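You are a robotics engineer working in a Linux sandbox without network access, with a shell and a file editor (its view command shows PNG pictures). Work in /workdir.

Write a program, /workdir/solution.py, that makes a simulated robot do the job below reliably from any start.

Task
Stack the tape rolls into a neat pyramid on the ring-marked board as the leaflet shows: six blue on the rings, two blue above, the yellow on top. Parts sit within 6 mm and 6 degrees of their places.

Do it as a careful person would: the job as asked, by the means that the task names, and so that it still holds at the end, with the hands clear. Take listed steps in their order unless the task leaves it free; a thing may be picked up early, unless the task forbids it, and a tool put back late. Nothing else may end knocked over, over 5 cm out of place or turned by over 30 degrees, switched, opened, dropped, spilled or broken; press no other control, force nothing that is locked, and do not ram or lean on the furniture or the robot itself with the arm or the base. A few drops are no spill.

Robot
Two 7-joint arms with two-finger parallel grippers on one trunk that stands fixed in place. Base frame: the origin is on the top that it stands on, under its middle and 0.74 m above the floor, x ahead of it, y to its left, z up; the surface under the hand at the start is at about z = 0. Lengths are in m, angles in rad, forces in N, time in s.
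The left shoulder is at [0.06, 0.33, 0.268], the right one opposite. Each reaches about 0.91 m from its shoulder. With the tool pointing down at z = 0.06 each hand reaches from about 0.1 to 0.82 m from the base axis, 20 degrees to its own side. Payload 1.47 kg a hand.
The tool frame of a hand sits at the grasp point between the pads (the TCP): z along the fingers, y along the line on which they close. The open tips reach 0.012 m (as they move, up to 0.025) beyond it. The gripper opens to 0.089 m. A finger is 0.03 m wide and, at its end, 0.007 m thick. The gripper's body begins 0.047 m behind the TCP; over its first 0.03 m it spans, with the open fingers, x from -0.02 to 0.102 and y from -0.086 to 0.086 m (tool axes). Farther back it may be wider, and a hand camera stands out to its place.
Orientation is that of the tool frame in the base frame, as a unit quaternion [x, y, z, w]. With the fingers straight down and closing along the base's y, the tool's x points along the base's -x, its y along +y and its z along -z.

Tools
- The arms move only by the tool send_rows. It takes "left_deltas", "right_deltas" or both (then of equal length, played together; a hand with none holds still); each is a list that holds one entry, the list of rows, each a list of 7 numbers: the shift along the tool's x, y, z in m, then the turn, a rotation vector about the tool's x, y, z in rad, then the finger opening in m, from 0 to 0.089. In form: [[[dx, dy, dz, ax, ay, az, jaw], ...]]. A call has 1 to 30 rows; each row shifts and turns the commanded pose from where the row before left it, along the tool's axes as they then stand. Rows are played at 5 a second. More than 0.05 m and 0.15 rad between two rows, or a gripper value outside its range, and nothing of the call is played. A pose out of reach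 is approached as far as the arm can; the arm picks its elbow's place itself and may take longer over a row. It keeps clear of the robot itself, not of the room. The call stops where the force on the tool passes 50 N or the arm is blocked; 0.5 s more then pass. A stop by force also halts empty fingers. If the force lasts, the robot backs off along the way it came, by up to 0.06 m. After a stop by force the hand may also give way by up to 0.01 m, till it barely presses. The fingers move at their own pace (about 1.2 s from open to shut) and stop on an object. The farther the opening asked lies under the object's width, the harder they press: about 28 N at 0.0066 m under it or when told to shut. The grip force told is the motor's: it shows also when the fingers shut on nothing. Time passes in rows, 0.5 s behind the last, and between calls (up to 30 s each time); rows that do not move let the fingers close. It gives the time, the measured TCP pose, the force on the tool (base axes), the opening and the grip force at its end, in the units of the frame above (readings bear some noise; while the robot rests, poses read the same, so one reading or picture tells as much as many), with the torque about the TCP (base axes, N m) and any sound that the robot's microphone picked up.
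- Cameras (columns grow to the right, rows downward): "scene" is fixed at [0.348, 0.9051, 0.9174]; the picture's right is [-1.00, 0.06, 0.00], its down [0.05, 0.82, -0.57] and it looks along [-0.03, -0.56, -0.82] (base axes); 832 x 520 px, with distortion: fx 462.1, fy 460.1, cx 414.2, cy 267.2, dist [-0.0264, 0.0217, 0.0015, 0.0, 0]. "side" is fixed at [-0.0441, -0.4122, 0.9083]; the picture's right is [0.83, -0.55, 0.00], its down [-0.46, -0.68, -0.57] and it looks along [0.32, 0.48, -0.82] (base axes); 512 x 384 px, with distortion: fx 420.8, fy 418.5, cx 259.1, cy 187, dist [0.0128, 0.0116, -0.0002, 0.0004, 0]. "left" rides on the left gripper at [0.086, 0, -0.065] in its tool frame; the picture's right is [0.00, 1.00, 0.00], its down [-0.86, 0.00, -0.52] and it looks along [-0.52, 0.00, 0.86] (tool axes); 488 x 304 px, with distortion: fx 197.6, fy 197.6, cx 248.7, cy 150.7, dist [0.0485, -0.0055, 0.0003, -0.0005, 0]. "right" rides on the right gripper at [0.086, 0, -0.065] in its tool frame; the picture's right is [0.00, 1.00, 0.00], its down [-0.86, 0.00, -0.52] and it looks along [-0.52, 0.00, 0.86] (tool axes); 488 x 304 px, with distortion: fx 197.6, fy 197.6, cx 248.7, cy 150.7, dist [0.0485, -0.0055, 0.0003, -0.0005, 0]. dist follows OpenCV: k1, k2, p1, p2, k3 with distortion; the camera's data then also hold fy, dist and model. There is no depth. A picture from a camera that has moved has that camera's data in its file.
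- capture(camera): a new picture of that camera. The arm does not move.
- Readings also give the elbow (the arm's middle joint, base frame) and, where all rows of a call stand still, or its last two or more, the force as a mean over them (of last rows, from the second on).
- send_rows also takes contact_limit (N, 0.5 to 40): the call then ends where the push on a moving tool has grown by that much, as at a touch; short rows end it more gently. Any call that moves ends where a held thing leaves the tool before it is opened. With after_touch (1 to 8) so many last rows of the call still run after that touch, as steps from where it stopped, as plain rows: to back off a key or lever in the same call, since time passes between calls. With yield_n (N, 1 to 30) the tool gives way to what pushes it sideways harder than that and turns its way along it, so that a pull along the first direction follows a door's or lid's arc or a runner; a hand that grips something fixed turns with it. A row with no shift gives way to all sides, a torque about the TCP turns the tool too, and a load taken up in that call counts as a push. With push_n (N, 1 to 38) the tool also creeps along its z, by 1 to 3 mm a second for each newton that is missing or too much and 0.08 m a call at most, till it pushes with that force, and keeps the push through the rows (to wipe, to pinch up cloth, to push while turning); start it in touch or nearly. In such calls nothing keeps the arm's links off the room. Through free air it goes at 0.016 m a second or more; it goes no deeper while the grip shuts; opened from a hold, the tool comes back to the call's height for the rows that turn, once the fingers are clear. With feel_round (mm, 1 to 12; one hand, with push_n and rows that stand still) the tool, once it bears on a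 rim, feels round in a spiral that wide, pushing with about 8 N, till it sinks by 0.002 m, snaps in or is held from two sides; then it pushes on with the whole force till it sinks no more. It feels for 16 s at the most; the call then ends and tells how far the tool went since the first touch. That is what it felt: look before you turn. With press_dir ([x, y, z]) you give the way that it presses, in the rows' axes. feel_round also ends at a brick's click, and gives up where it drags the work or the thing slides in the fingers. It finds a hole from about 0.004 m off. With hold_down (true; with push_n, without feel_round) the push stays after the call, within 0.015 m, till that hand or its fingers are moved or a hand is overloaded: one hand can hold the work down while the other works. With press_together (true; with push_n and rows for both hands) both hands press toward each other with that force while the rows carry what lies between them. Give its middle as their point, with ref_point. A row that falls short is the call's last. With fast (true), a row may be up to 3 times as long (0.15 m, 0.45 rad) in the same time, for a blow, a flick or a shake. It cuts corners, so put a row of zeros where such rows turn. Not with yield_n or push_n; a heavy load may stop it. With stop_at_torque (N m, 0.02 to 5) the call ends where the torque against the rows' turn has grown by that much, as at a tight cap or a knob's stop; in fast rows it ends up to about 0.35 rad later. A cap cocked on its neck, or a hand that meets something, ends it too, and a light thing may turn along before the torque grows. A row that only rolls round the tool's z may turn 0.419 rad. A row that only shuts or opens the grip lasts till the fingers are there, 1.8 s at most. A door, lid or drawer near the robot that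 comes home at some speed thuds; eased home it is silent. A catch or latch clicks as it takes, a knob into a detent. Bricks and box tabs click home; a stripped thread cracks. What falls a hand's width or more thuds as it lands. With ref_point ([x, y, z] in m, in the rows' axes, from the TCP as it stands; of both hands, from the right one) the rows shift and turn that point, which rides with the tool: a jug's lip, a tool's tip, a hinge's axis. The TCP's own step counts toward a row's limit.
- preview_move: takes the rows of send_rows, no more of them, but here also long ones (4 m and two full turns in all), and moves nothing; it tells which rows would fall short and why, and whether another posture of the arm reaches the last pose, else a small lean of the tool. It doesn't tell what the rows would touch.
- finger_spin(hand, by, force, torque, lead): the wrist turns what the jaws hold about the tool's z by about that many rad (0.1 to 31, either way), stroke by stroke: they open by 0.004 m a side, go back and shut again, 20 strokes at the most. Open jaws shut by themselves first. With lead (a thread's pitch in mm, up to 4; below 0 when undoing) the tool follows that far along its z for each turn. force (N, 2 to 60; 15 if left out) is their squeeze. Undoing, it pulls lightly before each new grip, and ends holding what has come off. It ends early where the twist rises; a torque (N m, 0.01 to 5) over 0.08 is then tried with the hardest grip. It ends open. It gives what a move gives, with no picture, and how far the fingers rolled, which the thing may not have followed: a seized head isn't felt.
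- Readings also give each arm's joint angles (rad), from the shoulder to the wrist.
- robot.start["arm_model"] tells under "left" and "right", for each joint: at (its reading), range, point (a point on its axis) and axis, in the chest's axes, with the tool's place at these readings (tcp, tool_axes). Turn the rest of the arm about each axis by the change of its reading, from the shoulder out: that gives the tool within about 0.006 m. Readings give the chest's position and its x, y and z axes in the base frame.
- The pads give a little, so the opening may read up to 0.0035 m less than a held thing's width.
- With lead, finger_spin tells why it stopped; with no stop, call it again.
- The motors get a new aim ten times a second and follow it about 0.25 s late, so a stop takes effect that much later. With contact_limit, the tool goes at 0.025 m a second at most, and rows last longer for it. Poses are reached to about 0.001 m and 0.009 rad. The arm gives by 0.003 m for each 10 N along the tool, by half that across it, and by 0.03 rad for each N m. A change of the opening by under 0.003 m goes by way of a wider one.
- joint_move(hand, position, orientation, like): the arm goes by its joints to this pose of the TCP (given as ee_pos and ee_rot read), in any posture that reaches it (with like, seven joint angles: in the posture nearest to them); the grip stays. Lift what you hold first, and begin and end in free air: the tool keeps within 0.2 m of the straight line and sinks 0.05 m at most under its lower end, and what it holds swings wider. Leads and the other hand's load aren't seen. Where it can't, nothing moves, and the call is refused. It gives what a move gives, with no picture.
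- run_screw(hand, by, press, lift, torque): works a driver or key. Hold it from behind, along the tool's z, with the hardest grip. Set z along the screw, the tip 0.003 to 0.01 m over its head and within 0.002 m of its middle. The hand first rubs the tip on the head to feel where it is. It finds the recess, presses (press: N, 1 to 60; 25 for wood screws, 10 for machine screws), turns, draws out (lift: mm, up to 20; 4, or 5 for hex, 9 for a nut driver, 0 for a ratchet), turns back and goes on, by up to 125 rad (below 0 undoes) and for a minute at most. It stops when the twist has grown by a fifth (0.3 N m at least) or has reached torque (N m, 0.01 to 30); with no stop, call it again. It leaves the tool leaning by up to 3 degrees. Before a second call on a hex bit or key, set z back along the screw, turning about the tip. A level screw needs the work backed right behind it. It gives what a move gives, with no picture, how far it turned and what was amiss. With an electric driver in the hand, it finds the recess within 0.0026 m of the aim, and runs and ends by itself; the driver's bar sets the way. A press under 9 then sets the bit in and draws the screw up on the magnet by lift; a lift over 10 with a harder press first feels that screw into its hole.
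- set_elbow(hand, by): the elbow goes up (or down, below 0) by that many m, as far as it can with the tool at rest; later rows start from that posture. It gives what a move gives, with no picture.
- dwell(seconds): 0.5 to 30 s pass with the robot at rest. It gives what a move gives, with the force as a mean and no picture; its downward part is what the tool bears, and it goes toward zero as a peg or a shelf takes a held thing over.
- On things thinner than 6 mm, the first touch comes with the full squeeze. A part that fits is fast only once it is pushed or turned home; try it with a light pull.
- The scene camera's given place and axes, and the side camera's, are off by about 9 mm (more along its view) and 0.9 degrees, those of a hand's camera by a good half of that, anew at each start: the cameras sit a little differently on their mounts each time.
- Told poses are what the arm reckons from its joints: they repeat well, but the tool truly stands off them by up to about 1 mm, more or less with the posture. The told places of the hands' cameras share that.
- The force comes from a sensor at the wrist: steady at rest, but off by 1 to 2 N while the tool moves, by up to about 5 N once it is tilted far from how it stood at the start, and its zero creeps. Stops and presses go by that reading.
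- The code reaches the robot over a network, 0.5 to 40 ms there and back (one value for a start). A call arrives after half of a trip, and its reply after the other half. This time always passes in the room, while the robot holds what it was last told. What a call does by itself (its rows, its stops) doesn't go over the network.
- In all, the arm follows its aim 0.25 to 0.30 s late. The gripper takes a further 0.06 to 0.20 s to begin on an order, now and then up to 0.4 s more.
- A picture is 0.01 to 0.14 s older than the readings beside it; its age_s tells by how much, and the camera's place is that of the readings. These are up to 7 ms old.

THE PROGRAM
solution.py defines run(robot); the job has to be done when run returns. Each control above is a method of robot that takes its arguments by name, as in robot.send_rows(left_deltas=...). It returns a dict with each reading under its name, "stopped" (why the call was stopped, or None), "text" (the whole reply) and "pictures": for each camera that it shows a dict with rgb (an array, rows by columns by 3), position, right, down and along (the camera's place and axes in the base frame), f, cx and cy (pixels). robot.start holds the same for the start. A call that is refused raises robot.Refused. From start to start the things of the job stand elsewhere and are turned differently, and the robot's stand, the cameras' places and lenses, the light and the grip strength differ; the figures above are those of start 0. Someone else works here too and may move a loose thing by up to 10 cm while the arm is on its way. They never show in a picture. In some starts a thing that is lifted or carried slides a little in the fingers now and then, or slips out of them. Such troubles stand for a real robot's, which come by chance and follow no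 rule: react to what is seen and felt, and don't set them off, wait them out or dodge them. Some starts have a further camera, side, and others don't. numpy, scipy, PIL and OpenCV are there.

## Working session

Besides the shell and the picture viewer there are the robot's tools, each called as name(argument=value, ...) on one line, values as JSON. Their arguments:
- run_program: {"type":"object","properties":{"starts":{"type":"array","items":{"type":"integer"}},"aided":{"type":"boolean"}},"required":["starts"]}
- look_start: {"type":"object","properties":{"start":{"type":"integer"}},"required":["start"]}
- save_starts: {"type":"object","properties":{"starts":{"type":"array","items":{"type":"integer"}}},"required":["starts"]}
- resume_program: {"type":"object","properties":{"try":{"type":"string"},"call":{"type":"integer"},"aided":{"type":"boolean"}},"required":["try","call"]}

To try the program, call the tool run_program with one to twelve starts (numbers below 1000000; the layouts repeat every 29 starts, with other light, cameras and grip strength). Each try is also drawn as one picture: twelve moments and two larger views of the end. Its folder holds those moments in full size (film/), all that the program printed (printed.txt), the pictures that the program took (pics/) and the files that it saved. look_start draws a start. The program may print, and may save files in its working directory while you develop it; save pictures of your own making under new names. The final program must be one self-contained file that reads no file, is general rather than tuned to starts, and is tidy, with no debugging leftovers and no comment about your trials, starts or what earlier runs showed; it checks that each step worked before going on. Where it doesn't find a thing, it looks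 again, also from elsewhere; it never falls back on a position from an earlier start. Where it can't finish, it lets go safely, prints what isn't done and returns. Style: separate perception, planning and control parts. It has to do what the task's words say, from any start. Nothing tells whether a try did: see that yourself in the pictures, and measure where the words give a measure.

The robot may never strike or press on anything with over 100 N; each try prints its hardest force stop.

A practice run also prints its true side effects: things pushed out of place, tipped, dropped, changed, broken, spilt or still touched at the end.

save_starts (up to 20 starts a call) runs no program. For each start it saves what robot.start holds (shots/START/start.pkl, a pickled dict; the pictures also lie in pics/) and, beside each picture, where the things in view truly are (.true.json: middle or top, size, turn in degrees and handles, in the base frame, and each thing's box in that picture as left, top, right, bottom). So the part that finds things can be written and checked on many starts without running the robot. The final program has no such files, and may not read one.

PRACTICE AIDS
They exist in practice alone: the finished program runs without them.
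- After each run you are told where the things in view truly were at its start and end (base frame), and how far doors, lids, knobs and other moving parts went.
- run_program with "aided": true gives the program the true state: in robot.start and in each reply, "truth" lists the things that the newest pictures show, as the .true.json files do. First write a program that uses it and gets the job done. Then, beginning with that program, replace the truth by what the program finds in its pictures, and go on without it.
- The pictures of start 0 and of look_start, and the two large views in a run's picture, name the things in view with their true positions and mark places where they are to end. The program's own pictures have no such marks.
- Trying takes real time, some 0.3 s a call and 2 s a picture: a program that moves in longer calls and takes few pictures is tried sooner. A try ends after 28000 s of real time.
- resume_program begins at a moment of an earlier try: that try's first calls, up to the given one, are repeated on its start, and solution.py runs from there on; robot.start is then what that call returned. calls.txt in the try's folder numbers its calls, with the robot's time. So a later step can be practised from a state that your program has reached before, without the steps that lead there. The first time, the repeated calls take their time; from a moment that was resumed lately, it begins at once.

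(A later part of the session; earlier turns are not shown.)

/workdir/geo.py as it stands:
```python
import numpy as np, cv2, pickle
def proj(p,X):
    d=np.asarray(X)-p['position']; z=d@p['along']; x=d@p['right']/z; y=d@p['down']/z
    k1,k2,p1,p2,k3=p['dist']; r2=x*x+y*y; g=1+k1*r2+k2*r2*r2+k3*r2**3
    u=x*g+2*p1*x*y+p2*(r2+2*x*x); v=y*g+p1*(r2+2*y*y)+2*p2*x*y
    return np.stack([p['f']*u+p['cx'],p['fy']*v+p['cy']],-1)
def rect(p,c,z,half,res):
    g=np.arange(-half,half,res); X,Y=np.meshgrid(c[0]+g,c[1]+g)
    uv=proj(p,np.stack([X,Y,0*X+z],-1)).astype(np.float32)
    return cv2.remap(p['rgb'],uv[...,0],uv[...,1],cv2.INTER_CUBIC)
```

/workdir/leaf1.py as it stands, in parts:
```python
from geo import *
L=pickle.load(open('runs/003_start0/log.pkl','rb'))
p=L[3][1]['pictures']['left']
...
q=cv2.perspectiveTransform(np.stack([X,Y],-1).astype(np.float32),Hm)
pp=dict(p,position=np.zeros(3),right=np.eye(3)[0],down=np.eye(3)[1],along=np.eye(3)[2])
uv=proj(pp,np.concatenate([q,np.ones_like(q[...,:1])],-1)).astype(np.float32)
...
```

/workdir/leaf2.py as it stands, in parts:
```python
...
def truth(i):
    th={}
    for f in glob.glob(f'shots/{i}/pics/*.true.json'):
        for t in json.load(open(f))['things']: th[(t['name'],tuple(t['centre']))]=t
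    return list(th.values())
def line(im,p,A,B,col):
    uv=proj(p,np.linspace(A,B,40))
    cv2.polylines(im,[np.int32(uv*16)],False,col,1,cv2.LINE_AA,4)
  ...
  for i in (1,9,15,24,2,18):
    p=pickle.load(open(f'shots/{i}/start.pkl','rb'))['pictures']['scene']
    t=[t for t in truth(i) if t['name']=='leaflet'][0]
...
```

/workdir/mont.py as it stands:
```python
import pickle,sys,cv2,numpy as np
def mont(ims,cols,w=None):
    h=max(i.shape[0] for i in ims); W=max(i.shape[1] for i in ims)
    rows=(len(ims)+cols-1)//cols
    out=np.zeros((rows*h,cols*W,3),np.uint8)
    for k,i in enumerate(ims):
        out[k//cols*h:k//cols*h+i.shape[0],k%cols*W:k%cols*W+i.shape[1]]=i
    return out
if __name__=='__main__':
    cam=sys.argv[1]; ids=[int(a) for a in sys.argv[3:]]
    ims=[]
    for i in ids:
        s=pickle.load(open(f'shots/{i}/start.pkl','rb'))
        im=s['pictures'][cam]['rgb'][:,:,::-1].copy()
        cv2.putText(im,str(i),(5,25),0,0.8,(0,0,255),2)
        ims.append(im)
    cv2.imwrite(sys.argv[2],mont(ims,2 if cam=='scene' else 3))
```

View /workdir/view/a.png

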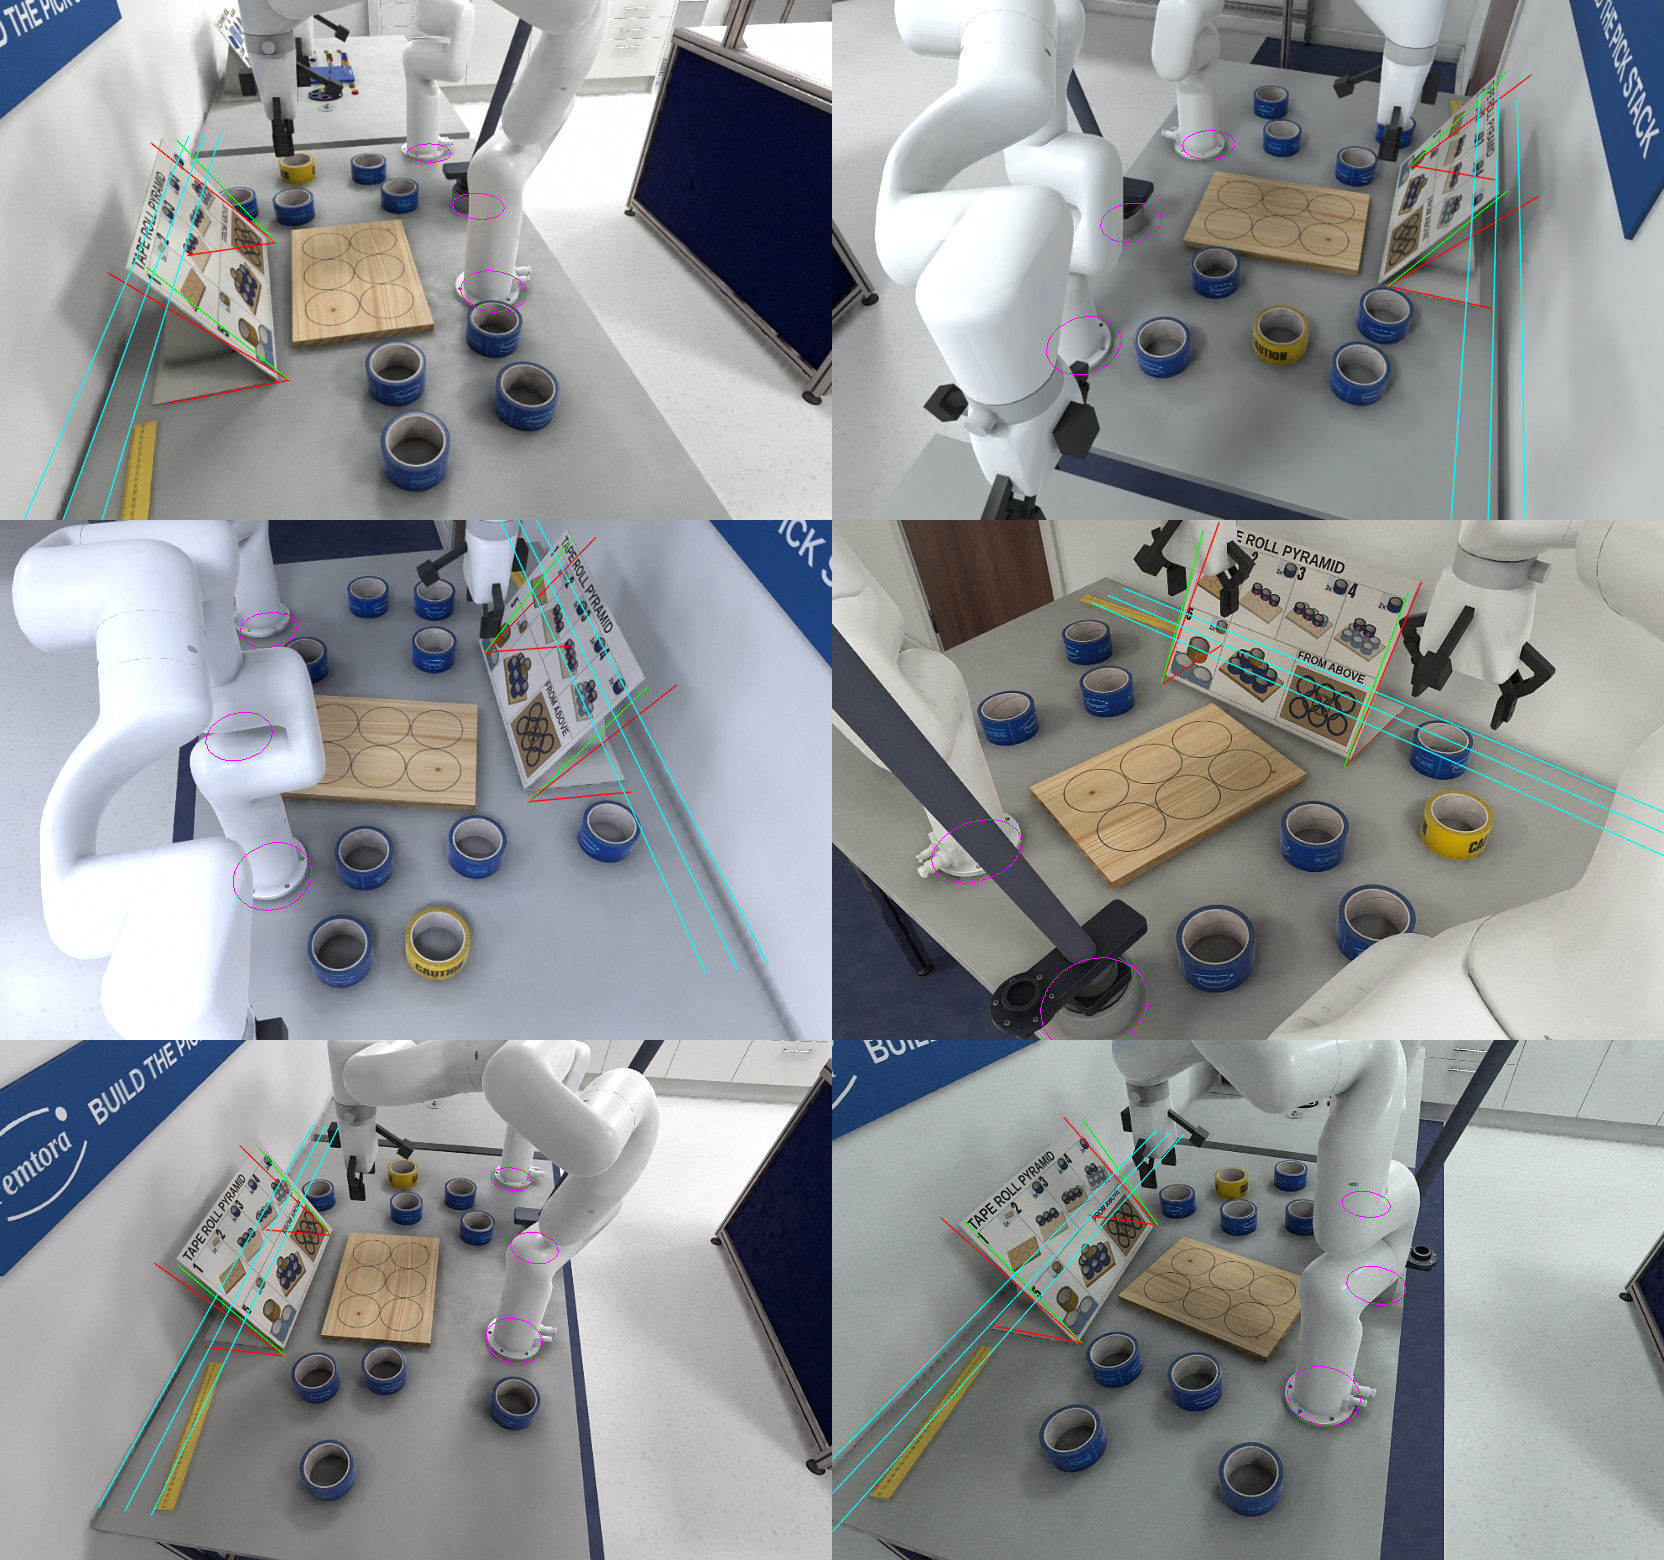

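```bash
cd /workdir; cat > leaf3.py <<'E'
from leaf2 import *
acc=[];ims=[]
for i in range(40):
    p=pickle.load(open(f'shots/{i}/start.pkl','rb'))['pictures']['left']
    t=[t for t in truth(i) if t['name']=='leaflet'][0]
    a=np.radians(t['yaw']); u=np.array([np.cos(a),np.sin(a),0]); n=np.array([-u[1],u[0],0]); c=np.array([*t['centre'][:2],0]); Z=np.array([0,0,1.])
    up=n*np.sin(.524)+Z*np.cos(.524)
    U,V=np.meshgrid(np.arange(-.25,.25,.0005),np.arange(.32,-.03,-.0005))
    X=c-.0965*n+U[...,None]*u+V[...,None]*up
    uv=proj(p,X).astype(np.float32)
    im=cv2.remap(p['rgb'],uv[...,0],uv[...,1],cv2.INTER_CUBIC).astype(float)
    im[im.max(-1)<45]=np.nan
    acc.append(im.astype(np.float32))
m=np.nan_to_num(np.nanmedian(acc,0)).astype(np.uint8)
for k in range(0,1000,100): cv2.line(m,(k,0),(k,700),(255,0,0)); cv2.putText(m,f'{k/2000-.25:.2f}',(k,15),0,.5,(255,0,0))
for k in range(40,700,100): cv2.line(m,(0,k),(1000,k),(255,0,0)); cv2.putText(m,f'{.32-k/2000:.2f}',(0,k),0,.5,(255,0,0))
cv2.imwrite('view/a.png',m[:,:,::-1])
L=pickle.load(open('runs/003_start0/log.pkl','rb'))
ims=[]
for k,(tcp,psi) in {7:([.31,.2,.25],1.57),8:([.31,.2,.25],1.57),10:([.31,.2,.25],3.1),11:([.31,.2,.25],3.1),18:([.4293,.4434,.12],3.1)}.items():
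    c,r=L[k]; p=r['pictures'][c]; im=cv2.resize(p['rgb'],None,fx=4,fy=4,interpolation=cv2.INTER_CUBIC)
    R=np.array([[np.cos(psi),-np.sin(psi),0],[np.sin(psi),np.cos(psi),0],[0,0,1]])@np.diag([-1,1,-1])
    for x in (-.1,-.05,0,.05,.1):
        for z in (0,-.05,-.1,-.15,-.2,-.25):
            q=proj(p,tcp+R@[x,0,z])*4+1.5; cv2.circle(im,tuple(np.int32(q)),3,(255,0,0) if x>0 else (0,255,0),-1)
    q=np.int32(proj(p,tcp+R@[0,0,-.1])*4); 
    im=cv2.copyMakeBorder(im,300,300,300,300,0)[q[1]:q[1]+600,q[0]:q[0]+600]
    ims.append(im)
cv2.imwrite('view/b.png',mont(ims,3)[:,:,::-1])
E
python3 leaf3.py 2>&1 | tail -3
```

```text
/workdir/leaf3.py:14: RuntimeWarning: All-NaN slice encountered
  m=np.nan_to_num(np.nanmedian(acc,0)).astype(np.uint8)
```

View /workdir/view/a.png

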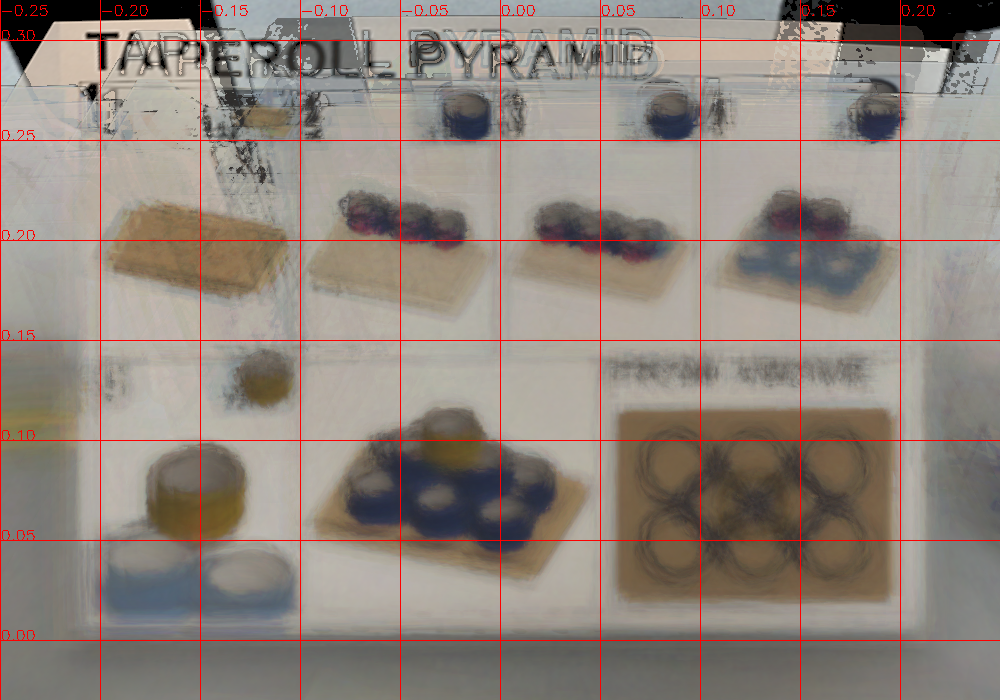

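View /workdir/view/b.png

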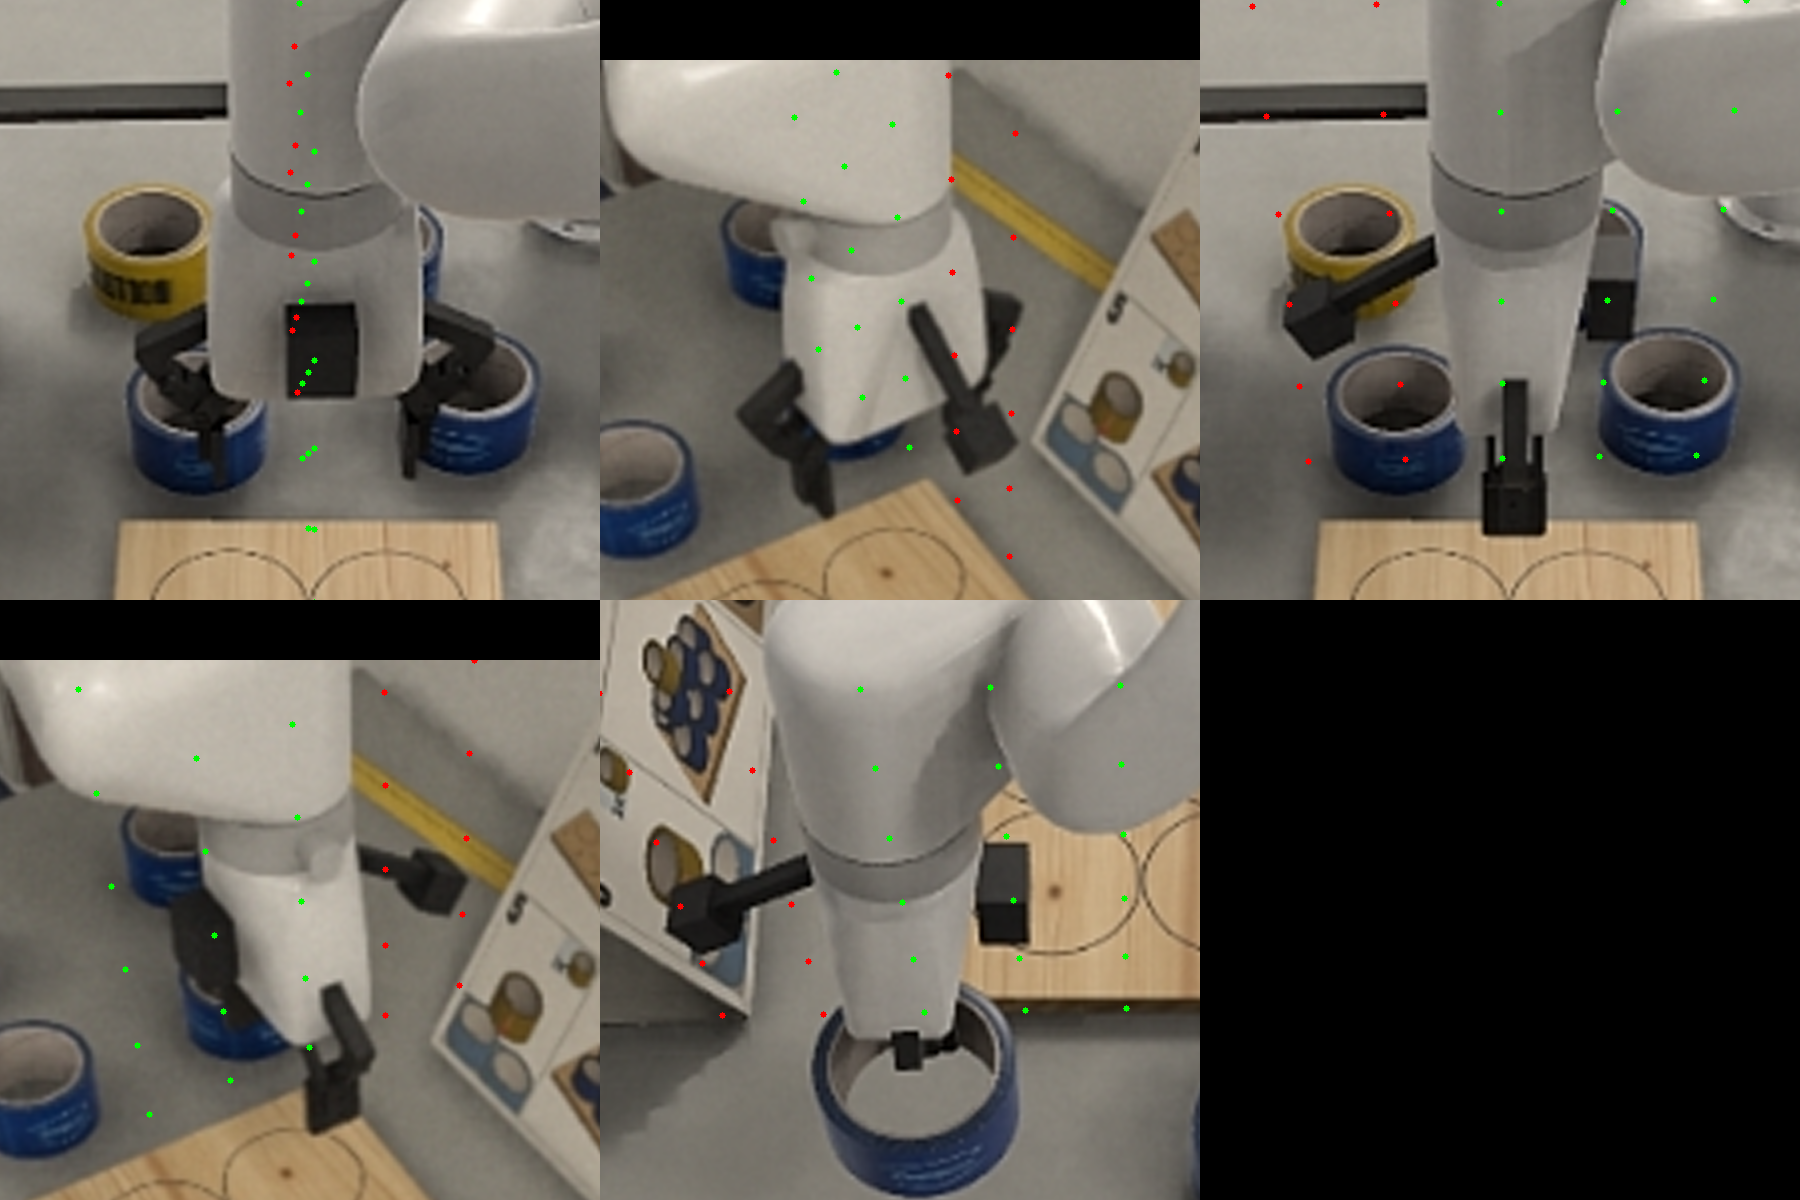

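```bash
mkdir -p /workdir/src; cd /workdir; cat > src/a_head.py <<'E'
"""Stack eight blue tape rolls and a yellow one into a pyramid on the ring-marked board.

The rolls are wider than the jaws, so each is held by its wall, one finger inside the core.
The hand cameras are calibrated on the board's rings; they then measure every roll before it is
gripped, again while it is held, and once more after it is set down.

Parts of this file: dimensions, perception, planning, control, and the job that joins them.
Lengths are in metres and angles in radians, in the robot's base frame.
"""
import itertools
from dataclasses import dataclass, field, replace

import cv2
import numpy as np
from scipy.optimize import least_squares, linear_sum_assignment
from scipy.spatial.transform import Rotation

# ======================================================================================
# Dimensions
# ======================================================================================

UP = np.array([0.0, 0.0, 1.0])

ROLL_RADIUS = 0.048
ROLL_HEIGHT = 0.050
CORE_RADIUS = 0.0405            # where the pale core meets the tape
ROLL_COUNT = {"blue": 8, "yellow": 1}

BOARD_HALF = np.array([0.180, 0.125])
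BOARD_TOP = 0.018
RING_RADIUS = 0.050
PITCH = 0.102
RINGS = PITCH * np.array([(along, across) for across in (0.5, -0.5) for along in (-1, 0, 1)])

LEAFLET_HALF_WIDTH = 0.21
LEAFLET_DEPTH = 0.195
LEAFLET_HEIGHT = 0.265
LEAFLET_LEAN = np.radians(30)

SHOULDERS = {"left": np.array([0.06, 0.33]), "right": np.array([0.06, -0.33])}
SHOULDER_HEIGHT = 0.268
HANDS = tuple(SHOULDERS)


def unit(vector):
    return vector / np.linalg.norm(vector, axis=-1, keepdims=True)


def direction(angle):
    """Level unit vector(s) at the given heading."""
    return np.stack([np.cos(angle), np.sin(angle), np.zeros_like(angle, dtype=float)], axis=-1)


def heading(vector):
    return np.arctan2(vector[..., 1], vector[..., 0])


def wrap(angle):
    return (angle + np.pi) % (2 * np.pi) - np.pi


def at_height(xy, z):
    xy = np.asarray(xy, dtype=float)[..., :2]
    return np.concatenate([xy, np.full_like(xy[..., :1], z)], axis=-1)


def level_distance(a, b):
    return np.linalg.norm(np.asarray(a)[..., :2] - np.asarray(b)[..., :2], axis=-1)


def turn(rotvec):
    return Rotation.from_rotvec(rotvec).as_matrix()


def plane_axes(normal):
    """Two unit vectors that span the plane with this normal; x and y for a level plane."""
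    first = np.eye(3)[0] if abs(normal[0]) < 0.8 else np.eye(3)[1]
    first = unit(first - (first @ normal) * normal)
    return first, np.cross(normal, first)


@dataclass(eq=False)
class Roll:
    """A tape roll; its axis points from its middle to the face that was seen."""
    colour: str
    centre: np.ndarray
    axis: np.ndarray = field(default_factory=UP.copy)
    error: float = 0.0          # how far off the measurement may be

    @property
    def rim(self):
        return self.centre + self.axis * ROLL_HEIGHT / 2

    @property
    def tilt(self):
        return np.arccos(min(1.0, abs(self.axis[2])))

    @property
    def top(self):
        return self.centre[2] + half_height(self.tilt)


def half_height(tilt):
    """Height of a tilted roll's middle over its lowest point."""
    return ROLL_HEIGHT / 2 * np.cos(tilt) + ROLL_RADIUS * np.sin(tilt)


@dataclass
class Placement:
    """Position and heading of a thing that stands on the table."""
    x: float
    y: float
    yaw: float

    @property
    def axes(self):
        return np.array([direction(self.yaw), direction(self.yaw + np.pi / 2), UP])

    def to_base(self, local):
        return np.array([self.x, self.y, 0.0]) + np.asarray(local) @ self.axes

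    def to_local(self, points):
        return (points - np.array([self.x, self.y, 0.0])) @ self.axes.T


E
cat > src/b_see.py <<'E'
# ======================================================================================
# Perception
# ======================================================================================

WARMTH_SIGN = {"blue": -1.0, "yellow": 1.0}
BOARD_LEVELS = [BOARD_TOP + (layer + 1) * ROLL_HEIGHT for layer in range(3)]
RIM_LEVELS = [ROLL_HEIGHT, 2 * ROLL_HEIGHT] + BOARD_LEVELS
MOUNT_SPREAD = np.array([0.008] * 3 + [0.005] * 3)

# Coloured areas of the leaflet: left, right, bottom, top on its face, and their warmth.
LEAFLET_PATCHES = [(0.06, 0.195, 0.02, 0.115, 1.0), (-0.175, -0.13, 0.05, 0.075, 2.0),
                   (-0.20, -0.105, 0.012, 0.035, -1.0), (-0.075, 0.02, 0.055, 0.085, -1.2),
                   (-0.04, -0.01, 0.087, 0.10, 1.5), (-0.04, 0.025, 0.035, 0.045, 1.0),
                   (-0.19, -0.115, 0.178, 0.212, 1.2), (-0.09, -0.015, 0.17, 0.195, 0.6),
                   (0.015, 0.085, 0.173, 0.19, 0.6), (0.12, 0.185, 0.178, 0.198, -0.8)]


class View:
    """A picture with its camera's geometry; mount is a turn and a shift in the camera's axes."""

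    def __init__(self, picture, mount=np.zeros(6)):
        rgb = np.asarray(picture["rgb"], dtype=np.float32)
        self.grey = rgb.mean(axis=2)
        self.red_over_blue = rgb[..., 0] - rgb[..., 2]
        self.warmth = self.red_over_blue / (rgb[..., 0] + rgb[..., 2] + 30)
        self.focal = np.array([picture["f"], picture.get("fy", picture["f"])])
        self.middle = np.array([picture["cx"], picture["cy"]])
        self.distortion = np.asarray(picture.get("dist", np.zeros(5)), dtype=float)
        self.told_position = np.asarray(picture["position"], dtype=float)
        self.told_axes = np.column_stack([picture[key] for key in ("right", "down", "along")])
        self.set_mount(mount)

    def mounted(self, mount):
        return self.told_position + self.told_axes @ mount[3:], self.told_axes @ turn(mount[:3])

    def set_mount(self, mount):
        self.position, self.axes = self.mounted(mount)

    def rays(self, points):
        """Directions to the points, in the camera's axes."""
        return unit((points - self.position) @ self.axes)

    def project(self, points):
        """Pixels of the points, and which of them lie in the picture."""
        local = (points - self.position) @ self.axes
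        depth = np.maximum(local[..., 2], 1e-3)
        x, y = local[..., 0] / depth, local[..., 1] / depth
        k1, k2, p1, p2, k3 = self.distortion
        r2 = np.minimum(x * x + y * y, 4.0)
        gain = 1 + r2 * (k1 + r2 * (k2 + r2 * k3))
        pixels = np.stack([x * gain + 2 * p1 * x * y + p2 * (r2 + 2 * x * x),
                           y * gain + 2 * p2 * x * y + p1 * (r2 + 2 * y * y)], axis=-1)
        pixels = pixels * self.focal + self.middle
        height, width = self.grey.shape
        inside = ((r2 < 4.0) & (local[..., 2] > 0.01) & (pixels >= 1).all(axis=-1)
                  & (pixels[..., 0] <= width - 2) & (pixels[..., 1] <= height - 2))
        return pixels, inside

    def sample(self, image, points):
        """Values of an image at a 2-D array of points; NaN outside the picture."""
        pixels, inside = self.project(points)
        pixels = np.where(inside[..., None], pixels, 0).astype(np.float32)
        values = cv2.remap(image, pixels[..., 0], pixels[..., 1], cv2.INTER_CUBIC)
        return np.where(inside, values, np.nan)

    def resolution(self, points, normals):
        """Pixels by which an edge through each point shifts for a metre along its normal."""
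        tangents = np.cross(normals, plane_normal(normals))
        here = self.project(points)[0]
        across = self.project(points + 1e-4 * normals)[0] - here
        along = unit(self.project(points + 1e-4 * tangents)[0] - here + 1e-12)
        return np.abs(across[:, 0] * along[:, 1] - across[:, 1] * along[:, 0]) / 1e-4


def plane_normal(directions):
    """Normal of the plane in which all these directions lie."""
    return np.linalg.svd(directions.T @ directions)[0][:, 2]


def plane_grid(origin, normal, half, step):
    first, second = plane_axes(normal)
    ticks = np.arange(-round(half / step), round(half / step) + 1) * step
    return origin + ticks[None, :, None] * first + ticks[:, None, None] * second


def contrast_votes(image, high, low, full):
    """Per pixel, the share of offset pairs at which `high` exceeds `low` by `full`."""
    high, low = np.rint(high).astype(int), np.rint(low).astype(int)
    pad = max(np.abs(high).max(), np.abs(low).max())
    padded = np.pad(image.astype(np.float32) / full, pad, constant_values=np.nan)
    rows, columns = image.shape

    def shifted(offset):
        return padded[pad + offset[1]:, pad + offset[0]:][:rows, :columns]

    votes = np.zeros(image.shape, dtype=np.float32)
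    for a, b in zip(high, low):
        votes += np.fmin(np.fmax(shifted(a) - shifted(b), 0), 1)
    return votes / len(high)


def peaks(score, least, spacing):
    """Indices of the local maxima over a least value, the best first."""
    tops = np.argwhere((score >= cv2.dilate(score, np.ones((spacing, spacing)))) & (score > least))
    kept = []
    for top in sorted(map(tuple, tops), key=lambda index: -score[index]):
        if all(np.abs(np.subtract(top, other)).max() > spacing // 2 for other in kept):
            kept.append(top)
    return kept


@dataclass
class Edges:
    """Edge points found in a view: their rays, sharpness in pixels a metre, and sample numbers."""
    rays: np.ndarray
    resolution: np.ndarray
    index: np.ndarray

    def on_plane(self, position, axes, origin, normal):
        rays = self.rays @ axes.T
        return position + rays * (((origin - position) @ normal) / (rays @ normal))[:, None]


def trace(view, points, normals, reach, response, least):
    """Search along each normal for the peak of response(sampler), to a fraction of a pixel.

    sampler(image, shift) reads the image along the normals, shifted by that many pixels.
    """
    resolution = np.maximum(view.resolution(points, normals), 100.0)
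    span = np.maximum(reach, 1.5 / resolution)
    steps = np.linspace(-1, 1, 33)
    offsets = span[:, None] * steps

    def sampler(image, shift):
        along = offsets + (shift(resolution) / resolution)[:, None]
        return view.sample(image, points[:, None] + along[..., None] * normals[:, None])

    profile = response(sampler)
    seen = np.isfinite(profile).all(axis=1)
    profile = np.nan_to_num(profile)
    best = profile.argmax(axis=1)
    strength = profile.max(axis=1)
    index = np.flatnonzero(seen & (strength > least) & (best > 0) & (best < len(steps) - 1))
    near = np.abs(offsets - offsets[np.arange(len(best)), best][:, None]) * resolution[:, None] < 2
    weights = np.maximum(profile - 0.7 * strength[:, None], 0) * near
    found = (weights * offsets).sum(axis=1)[index] / weights.sum(axis=1)[index]
    hits = points[index] + found[:, None] * normals[index]
    return Edges(view.rays(hits), resolution[index], index), seen


def step_response(view, sign):
    """Response to a step toward warmer (sign 1) or cooler (sign -1) colour along the normal."""
    def response(sampler):
        def either_side(image):
            return [sampler(image, lambda r, side=side: side * np.maximum(1.0, 0.0007 * r))
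                    for side in (-1, 1)]
        before, after = either_side(view.red_over_blue)
        brightness = np.mean(either_side(view.grey), axis=(0, 2))[:, None]
        return sign * (after - before) / (2 * brightness + 30)
    return response


def line_response(view):
    """Response to a thin dark line on wood."""
    def response(sampler):
        def across(image):
            return [sampler(image, lambda r, side=side: side * np.maximum(1.6, 0.0015 * r))
                    for side in (-1, 0, 1)]
        before, line, after = across(view.grey)
        warm_before, _, warm_after = across(view.warmth)
        sides = (before + after) / 2
        on_wood = (np.minimum(warm_before, warm_after) > 0.08) & (abs(before - after) < 0.3 * sides)
        return (sides - line) / (sides + 10) * on_wood
    return response


# ---- rolls ---------------------------------------------------------------------------

RIM_SAMPLES = 90


@dataclass
class RimFit:
    roll: Roll
    support: float              # share of the rim at which an edge lies on the fitted circle
    scatter: float              # of those edges, in pixels


def fit_rim(view, guess, free, reaches=(0.005, 0.003, 0.002)):
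    """Fit the circle between core and tape; free is 2 (x, y), 3 (also height) or 5 (also tilt)."""
    rim, axis = guess.rim, guess.axis
    angles = np.linspace(0, 2 * np.pi, RIM_SAMPLES, endpoint=False)
    for reach in reaches:
        first, second = plane_axes(axis)
        outward = np.cos(angles)[:, None] * first + np.sin(angles)[:, None] * second
        edges, _ = trace(view, rim + CORE_RADIUS * outward, outward, reach,
                         step_response(view, WARMTH_SIGN[guess.colour]), 0.04)
        if len(edges.index) < 0.2 * RIM_SAMPLES:
            return None

        def moved(change):
            change = np.pad(change, (0, 5 - free))
            return rim + change[:3], unit(axis + 20 * (change[3] * first + change[4] * second))

        def misfit(change):
            centre, normal = moved(change)
            hits = edges.on_plane(view.position, view.axes, centre, normal)
            return (np.linalg.norm(hits - centre, axis=1) - CORE_RADIUS) * edges.resolution

        solved = least_squares(misfit, np.zeros(free), loss="cauchy", f_scale=0.7, x_scale=1e-3,
                               max_nfev=20)
        rim, axis = moved(solved.x)
    close = np.abs(solved.fun) < np.maximum(0.8, 0.0005 * edges.resolution)
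    if not close.any() or (view.position - rim) @ axis < 0.01:
        return None
    error = 0.7 / np.median(edges.resolution)
    roll = Roll(guess.colour, rim - axis * ROLL_HEIGHT / 2, axis, error)
    return RimFit(roll, close.sum() / RIM_SAMPLES, np.sqrt(np.mean(solved.fun[close] ** 2)))


def rim_guesses(view, colour, origin, axis, half, least):
    """(votes, roll) for the places in a plane where tape surrounds a paler core."""
    step = 0.002
    grid = plane_grid(origin, axis, half, step)
    image = WARMTH_SIGN[colour] * view.sample(view.warmth, grid)
    outward = direction(np.linspace(0, 2 * np.pi, 24, endpoint=False))[:, :2] / step
    votes = contrast_votes(image, outward * 0.0445, outward * 0.036, 0.12)
    return [(votes[index], Roll(colour, grid[index] - axis * ROLL_HEIGHT / 2, axis))
            for index in peaks(votes, least, 21)]


def flat_roll(view, guess):
    """The fit of a roll that lies flat near the guess, on one of the levels that can bear it."""
    loose = fit_rim(view, guess, 3)
    if loose is None:
        return None
    rim = loose.roll.rim
    level = min(RIM_LEVELS, key=lambda z: abs(z - rim[2]))
    if abs(level - rim[2]) > 0.004 + 0.025 * (view.position[2] - level):
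        return None
    sight = rim - view.position
    rim = rim + sight * (level - rim[2]) / sight[2]
    return fit_rim(view, Roll(guess.colour, rim - UP * ROLL_HEIGHT / 2), 2, (0.002,))


def distinct(fits):
    """The best supported of the fits that would fill the same room."""
    kept = []
    for fit in sorted(fits, key=lambda fit: -fit.support):
        if all(np.linalg.norm(fit.roll.centre - other.roll.centre) > 0.042 for other in kept):
            kept.append(fit)
    return kept


def find_flat_rolls(view, levels):
    """The rolls that lie flat within sight, searched for with their rims at these heights."""
    fits = []
    for level in levels:
        drop = view.position[2] - level
        if drop < 0.04:
            continue
        origin = at_height(view.position + 0.6 * drop * unit(at_height(view.axes[:, 2], 0)), level)
        for colour in ROLL_COUNT:
            for _, guess in rim_guesses(view, colour, origin, UP, min(0.55, 2 * drop), 0.55):
                fit = flat_roll(view, guess)
                if fit and fit.support > 0.6:
                    fits.append(fit)
    return [fit.roll for fit in distinct(fits)]


# ---- board ---------------------------------------------------------------------------

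def ring_samples():
    """Points and outward normals of the rings in the board's frame, away from where they meet."""
    angles = np.radians([quarter + part for quarter in (0, 90, 180, 270)
                         for part in range(21, 70, 6)])
    centres = np.repeat(at_height(RINGS, BOARD_TOP), len(angles), axis=0)
    normals = np.tile(direction(angles), (len(RINGS), 1))
    return centres + RING_RADIUS * normals, normals


def outline_samples(spacing):
    """Points and outward normals of the board's upper edge in the board's frame."""
    points, normals = [], []
    for axis, side in itertools.product((0, 1), (-1, 1)):
        half = BOARD_HALF[1 - axis] - 0.012
        for along in np.linspace(-half, half, round(2 * half / spacing)):
            normals.append(side * np.eye(3)[axis])
            points.append(normals[-1] * BOARD_HALF[axis] + along * np.eye(3)[1 - axis])
    return at_height(points, BOARD_TOP), np.array(normals)


class BoardEdges:
    """The ring lines and the outline of the board, as found in one view near a guess."""

    def __init__(self, view, board, reach):
        self.view = view
        kinds = [(ring_samples(), line_response(view), 0.12, 1.0),
                 (outline_samples(0.01), step_response(view, -1.0), 0.06, 0.5)]
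        rays, weights, points, normals = [], [], [], []
        for (local, outward), response, least, weight in kinds:
            edges, _ = trace(view, board.to_base(local), outward @ board.axes, reach,
                             response, least)
            rays.append(edges.rays)
            weights.append(weight * np.minimum(edges.resolution, 1200.0))
            points.append(local[edges.index])
            normals.append(outward[edges.index])
        self.edges = Edges(*map(np.concatenate, (rays, weights, points)))
        self.points, self.normals = np.concatenate(points), np.concatenate(normals)
        self.on_ring = np.arange(len(self.points)) < len(points[0])

    def misfit(self, board, mount=None):
        """Distance of each edge point from the board's model, in weighted pixels."""
        camera = (self.view.position, self.view.axes) if mount is None else self.view.mounted(mount)
        hits = board.to_local(self.edges.on_plane(*camera, UP * BOARD_TOP, UP))
        straight = ((hits - self.points) * self.normals).sum(axis=1)
        curved = level_distance(hits, self.points - RING_RADIUS * self.normals) - RING_RADIUS
        return np.where(self.on_ring, curved, straight) * self.edges.resolution


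@dataclass
class BoardFit:
    board: Placement
    support: int                # edge points that lie on the fitted model
    ring_support: int
    spread: float               # how far a ring may be off, as far as the edges hold it


def fit_board(views, board, reaches=(0.006, 0.003)):
    """Refine the board's placement in these views; None if too little of it shows."""
    for reach in reaches:
        traced = [BoardEdges(view, board, reach) for view in views]
        if sum(len(edges.points) for edges in traced) < 15:
            return None
        start = np.array([board.x, board.y, board.yaw])
        scale = np.array([1.0, 1.0, 1 / PITCH])

        def misfit(change):
            moved = Placement(*(start + change * scale))
            return np.concatenate([edges.misfit(moved) for edges in traced] + [20 * change])

        solved = least_squares(misfit, np.zeros(3), loss="cauchy", x_scale=1e-3, max_nfev=20)
        board = Placement(*(start + solved.x * scale))
    close = np.abs(solved.fun[:-3]) < 1.0
    slopes = solved.jac[:-3][close]
    weakest = np.linalg.eigvalsh(slopes.T @ slopes)[0]
    on_ring = np.concatenate([edges.on_ring for edges in traced])
    return BoardFit(board, close.sum(), (close & on_ring).sum(), 1 / np.sqrt(max(weakest, 1.0)))


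def find_board(view, around, half):
    """Search a square for the board's warm outline; the fit that its edges support best."""
    step = 0.005
    grid = plane_grid(at_height(around, BOARD_TOP), UP, half + BOARD_HALF[0], step)
    image = view.sample(view.warmth, grid)
    points, normals = outline_samples(0.03)
    guesses = []
    for yaw in np.radians(np.arange(0, 180, 3)):
        axes = Placement(0, 0, yaw).axes
        inside, outside = (((points + side * 0.008 * normals) @ axes)[:, :2] / step
                           for side in (-1, 1))
        votes = cv2.blur(contrast_votes(image, inside, outside, 0.15), (3, 3))
        best = np.unravel_index(votes.argmax(), votes.shape)
        guesses.append((votes[best], Placement(*grid[best][:2], yaw)))
    chosen = []
    for votes, guess in sorted(guesses, key=lambda entry: -entry[0]):
        if votes > 0.25 and all(abs(np.sin(guess.yaw - other.yaw)) > 0.3 for other in chosen):
            chosen.append(guess)
    fits = [fit_board([view], guess, (0.012, 0.006, 0.004)) for guess in chosen[:3]]
    return max(filter(None, fits), key=lambda fit: fit.support, default=None)


def solve_mount(views, board, reaches):
    """One mount for all views and one placement of the board that agree with the traced edges."""
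    mount = np.zeros(6)
    for reach in reaches:
        traced = [BoardEdges(view, board, reach) for view in views]

        def misfit(values):
            moved = Placement(*values[6:])
            return np.concatenate([edges.misfit(moved, values[:6]) for edges in traced])

        start = np.r_[mount, board.x, board.y, board.yaw]
        solved = least_squares(lambda values: np.r_[misfit(values), 0.7 * values[:6] / MOUNT_SPREAD],
                               start, loss="soft_l1" if reach > 0.005 else "cauchy",
                               x_scale=1e-3, max_nfev=30)
        mount, board = solved.x[:6], Placement(*solved.x[6:])
        for view in views:
            view.set_mount(mount)
    agreeing = [(np.abs(edges.misfit(board))[edges.on_ring] < 1.2).sum() for edges in traced]
    return mount, board, agreeing


# ---- leaflet -------------------------------------------------------------------------

def find_leaflet(view, around, half):
    """(likeness, placement) of the leaflet; the placement is the middle of its lower edge, with
    x pointing behind it."""
    step = 0.01
    across = np.arange(-LEAFLET_HALF_WIDTH, LEAFLET_HALF_WIDTH + step / 2, step)
    upward = np.arange(0.0, 0.23, step)
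    template = np.zeros((len(upward), len(across)), dtype=np.float32)
    for left, right, bottom, top, warmth in LEAFLET_PATCHES:
        template[np.ix_((upward >= bottom) & (upward <= top),
                        (across >= left) & (across <= right))] = warmth
    template = cv2.GaussianBlur(template, (0, 0), 0.6)
    warmth = cv2.GaussianBlur(view.warmth, (0, 0), 1.5)
    strip = np.arange(-half - LEAFLET_HALF_WIDTH, half + LEAFLET_HALF_WIDTH + step / 2, step)
    face = (upward[:, None, None] * np.array([np.sin(LEAFLET_LEAN), 0, np.cos(LEAFLET_LEAN)])
            - strip[None, :, None] * np.eye(3)[1])
    best = (0.0, None)
    for yaw, behind in itertools.product(np.radians(np.arange(-30, 31, 3)),
                                         np.arange(-half, half, step)):
        frame = Placement(*(at_height(around, 0) + behind * direction(yaw))[:2], yaw)
        image = view.sample(warmth, frame.to_base(face))
        if np.isfinite(image).sum() < 0.5 * template.size:
            continue
        image = np.clip(np.nan_to_num(image - np.nanmedian(image)), -0.3, 0.3).astype(np.float32)
        likeness = cv2.matchTemplate(image, template, cv2.TM_CCOEFF_NORMED)[0]
        if likeness.max() > best[0]:
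            shift = strip[likeness.argmax()] + LEAFLET_HALF_WIDTH
            best = (likeness.max(), Placement(*frame.to_base([0, -shift, 0])[:2], yaw))
    return best


E
cat src/a_head.py src/b_see.py > see.py
cat > t1.py <<'E'
import see,pickle,time,numpy as np,sys
from see import *
from leaf2 import truth
np.set_printoptions(precision=4,suppress=True,linewidth=200)
L=pickle.load(open('runs/003_start0/log.pkl','rb'))
V=[View(r['pictures'][c]) for c,r in L]
t=time.time()
for k in (5,6,9): 
    f=find_board(V[k],V[k].position,.3); print(f,time.time()-t)
m,b,ag=solve_mount([V[k] for k in (5,6,9)],f.board,(.015,.008,.004,.003)); print(m,b,np.degrees(b.yaw),ag,time.time()-t)
for k in (5,6,9):
    e=BoardEdges(V[k],b,.003); r=e.misfit(b)/e.edges.resolution*1000
    print(e.on_ring.sum(),(~e.on_ring).sum(),'ring mean,sd',r[e.on_ring].mean(),r[e.on_ring].std(),'outline',np.median(r[~e.on_ring]),r[~e.on_ring].std())
    print(fit_board([V[k]],b))
T=np.array([t['centre'] for t in truth(0) if t['name']=='tape roll'])
for k in (5,6,9,12,13,14,17,20):
    V[k].set_mount(m); t=time.time()
    rs=find_flat_rolls(V[k],[.05]); print(k,time.time()-t,fit_board([V[k]],b))
    for r in rs:
        j=np.linalg.norm(T-r.centre,axis=1).argmin(); f3=fit_rim(V[k],r,3); f5=fit_rim(V[k],r,5)
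        print('   ',r.colour,(r.centre-T[j])*1000,r.error,'3:',(f3.roll.centre-T[j])*1000,round(f3.support,2),round(f3.scatter,2),'5:',(f5.roll.centre-T[j])*1000,np.degrees(f5.roll.tilt).round(1))
for k,z in ((14,.0297),(16,.0306),(17,.1195),(19,.0335)):
    V[k].set_mount(m)
    f=fit_rim(V[k],Roll('blue',np.array([.432,.487,z-.005])),5); print(k,f.roll.centre-[0,0,z],f.roll.axis,f.support,f.scatter)
E
python3 t1.py
```

```text
BoardFit(board=Placement(x=np.float64(0.3138659373343978), y=np.float64(0.2079960473487931), yaw=np.float64(1.5366763415863522)), support=np.int64(149), ring_support=np.int64(107), spread=np.float64(0.0002819511119384752)) 0.29692697525024414
BoardFit(board=Placement(x=np.float64(0.3084229429154812), y=np.float64(0.2114080300493991), yaw=np.float64(1.537603588635318)), support=np.int64(151), ring_support=np.int64(93), spread=np.float64(0.00029357357686215504)) 0.5837967395782471
BoardFit(board=Placement(x=np.float64(0.30474090001897475), y=np.float64(0.20581201877154548), yaw=np.float64(1.5364328074205669)), support=np.int64(174), ring_support=np.int64(118), spread=np.float64(0.00026818398824453337)) 0.8233098983764648
[ 0.0089 -0.0007 -0.0005 -0.0009 -0.0031  0.0044] Placement(x=np.float64(0.3094485752907721), y=np.float64(0.20667952467621908), yaw=np.float64(1.5372157930973969)) 88.07597714533642 [np.int64(216), np.int64(183), np.int64(215)] 1.0262911319732666
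216 79 ring mean,sd -0.084429988175225 0.26880894181926807 outline -0.3138154382368863 0.3148761901415841
BoardFit(board=Placement(x=np.float64(0.30938444325102044), y=np.float64(0.20682538381503543), yaw=np.float64(1.53724981342123)), support=np.int64(295), ring_support=np.int64(216), spread=np.float64(0.00014222497548262711))
183 80 ring mean,sd -0.08289220392013284 0.3900863326257261 outline -0.18390915161901888 0.4374326553346025
BoardFit(board=Placement(x=np.float64(0.3097332681980184), y=np.float64(0.20653856291050945), yaw=np.float64(1.5378798504164615)), support=np.int64(263), ring_support=np.int64(183), spread=np.float64(0.00017211998814387622))
215 79 ring mean,sd -0.18822850317033418 0.18875095470348885 outline -0.6175097952623304 0.24538698315313293
BoardFit(board=Placement(x=np.float64(0.30929551811152994), y=np.float64(0.2066254184593754), yaw=np.float64(1.536881996178636)), support=np.int64(294), ring_support=np.int64(215), spread=np.float64(0.000141347142078846))
5 0.4186539649963379 BoardFit(board=Placement(x=np.float64(0.30938444325102044), y=np.float64(0.20682538381503543), yaw=np.float64(1.53724981342123)), support=np.int64(295), ring_support=np.int64(216), spread=np.float64(0.00014222497548262711))
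    blue [1.8111 0.6562 0.    ] 0.0011429602912871927 3: [1.1581 1.8892 1.2193] 1.0 0.12 5: [1.4105 1.3167 0.7368] 0.3
    blue [-3.8627  1.519   0.    ] 0.0013123352551900121 3: [-5.9385 -1.5214  2.7617] 1.0 0.17 5: [-5.2439 -0.2669  1.7963] 0.5
    blue [2.6116 3.1262 0.    ] 0.0018176834255129173 3: [2.3363 3.4085 0.2087] 1.0 0.14 5: [ 3.336   2.3659 -0.5174] 0.2
    yellow [-51.344   56.9142   0.    ] 0.0015974533752537595 3: [-44.6262  50.0541  -6.7313] 0.69 0.3 5: [-44.668   49.0735  -5.8211] 1.8
6 0.2019355297088623 BoardFit(board=Placement(x=np.float64(0.3097332681980184), y=np.float64(0.20653856291050945), yaw=np.float64(1.5378798504164615)), support=np.int64(263), ring_support=np.int64(183), spread=np.float64(0.00017211998814387622))
    blue [-4.1701 -1.3585  0.    ] 0.0018636542631763752 3: [-3.7415 -3.7042  1.6624] 1.0 0.17 5: [-4.2521 -0.5239 -0.355 ] 0.8
    blue [-5.9406 -1.5983  0.    ] 0.0025981304672442174 3: [-5.9643 -1.3825 -0.1038] 1.0 0.18 5: [-6.1742  1.5601 -1.4043] 0.6
    blue [-3.3028  0.9029  0.    ] 0.0018740218002315254 3: [-4.3039 -2.3371  2.254 ] 0.99 0.24 5: [-2.8949  1.7785 -0.4005] 1.1
    blue [-5.6675  2.1111  0.    ] 0.002630742976777473 3: [-6.2091  0.286   0.8537] 0.98 0.23 5: [-3.8097  7.5904 -2.3889] 1.1
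    yellow [  4.0887 -83.8214   0.    ] 0.0022372687906170113 3: [  5.2112 -92.6549   5.2005] 0.7 0.44 5: [  2.4648 -73.9483  -3.963 ] 3.6
9 0.17934226989746094 BoardFit(board=Placement(x=np.float64(0.30929551811152994), y=np.float64(0.2066254184593754), yaw=np.float64(1.536881996178636)), support=np.int64(294), ring_support=np.int64(215), spread=np.float64(0.000141347142078846))
    blue [ 3.4513 -0.0045  0.    ] 0.001271829575103909 3: [4.2507 1.0935 1.0298] 1.0 0.18 5: [3.5307 0.0649 0.1758] 0.4
    blue [-3.9567 -0.5762  0.    ] 0.0011786822087796825 3: [-3.3867 -1.7732  1.0726] 1.0 0.13 5: [-3.8069 -0.9394  0.411 ] 0.3
12 0.10422730445861816 BoardFit(board=Placement(x=np.float64(0.3122221444851878), y=np.float64(0.2045914446250198), yaw=np.float64(1.5371809616540704)), support=np.int64(179), ring_support=np.int64(133), spread=np.float64(0.00024375895260847816))
    blue [-0.6706 -0.896   0.    ] 0.0006424174589799979 3: [-0.3445 -1.1099  0.7875] 1.0 0.1 5: [-0.4283 -1.0218  0.6719] 0.2
    blue [-3.3608 -2.1109  0.    ] 0.001349615367362131 3: [-1.7474 -3.4705  0.9851] 0.99 0.2 5: [-2.3186 -2.935   0.6328] 0.3
    blue [-0.7981 -2.535   0.    ] 0.0013049461210133248 3: [-0.006  -2.5647  0.4696] 0.74 0.19 5: [-1.0785 -2.4661 -0.1105] 0.3
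13 0.03342723846435547 BoardFit(board=Placement(x=np.float64(0.3109197456158106), y=np.float64(0.20357307717080947), yaw=np.float64(1.5347037772957421)), support=np.int64(82), ring_support=np.int64(71), spread=np.float64(0.00046480692287600636))
    blue [-0.8892 -1.5281  0.    ] 0.0004311759334204757 3: [-0.7747 -1.6289  0.2006] 0.89 0.12 5: [-0.77   -1.641   0.2118] 0.0
14 6.9141387939453125e-06 None
17 0.07570815086364746 BoardFit(board=Placement(x=np.float64(0.31225100247511944), y=np.float64(0.20441324712595513), yaw=np.float64(1.5365450129018245)), support=np.int64(165), ring_support=np.int64(115), spread=np.float64(0.00035395807302869195))
20 0.12073540687561035 BoardFit(board=Placement(x=np.float64(0.31196593174808945), y=np.float64(0.20399358633793432), yaw=np.float64(1.5374360280171362)), support=np.int64(150), ring_support=np.int64(111), spread=np.float64(0.00030186150995522865))
    blue [-0.6348 -1.8811  0.    ] 0.0005426348971755414 3: [-0.0345 -2.4104  1.6555] 0.93 0.16 5: [-0.2971 -2.2669  1.4023] 0.4
    blue [-4.1896 -0.2563  0.    ] 0.0011504637432184048 3: [-1.8512 -2.4941  1.3721] 0.64 0.16 5: [-2.428  -2.1571  1.251 ] 0.3
14 [ 0.4313  0.4858 -0.004 ] [ 0.0019 -0.0013  1.    ] 0.5111111111111111 0.1981598813905034
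16 [ 0.4306  0.4849 -0.005 ] [-0.0008 -0.0024  1.    ] 0.5444444444444444 0.2494425939481587
17 [ 0.4304  0.4844 -0.0049] [-0.0051 -0.0087  0.9999] 0.5555555555555556 0.27068209919527847
19 [ 0.4307  0.4838 -0.0081] [ 0.0021 -0.0023  1.    ] 0.5888888888888889 0.2010041895763661
```

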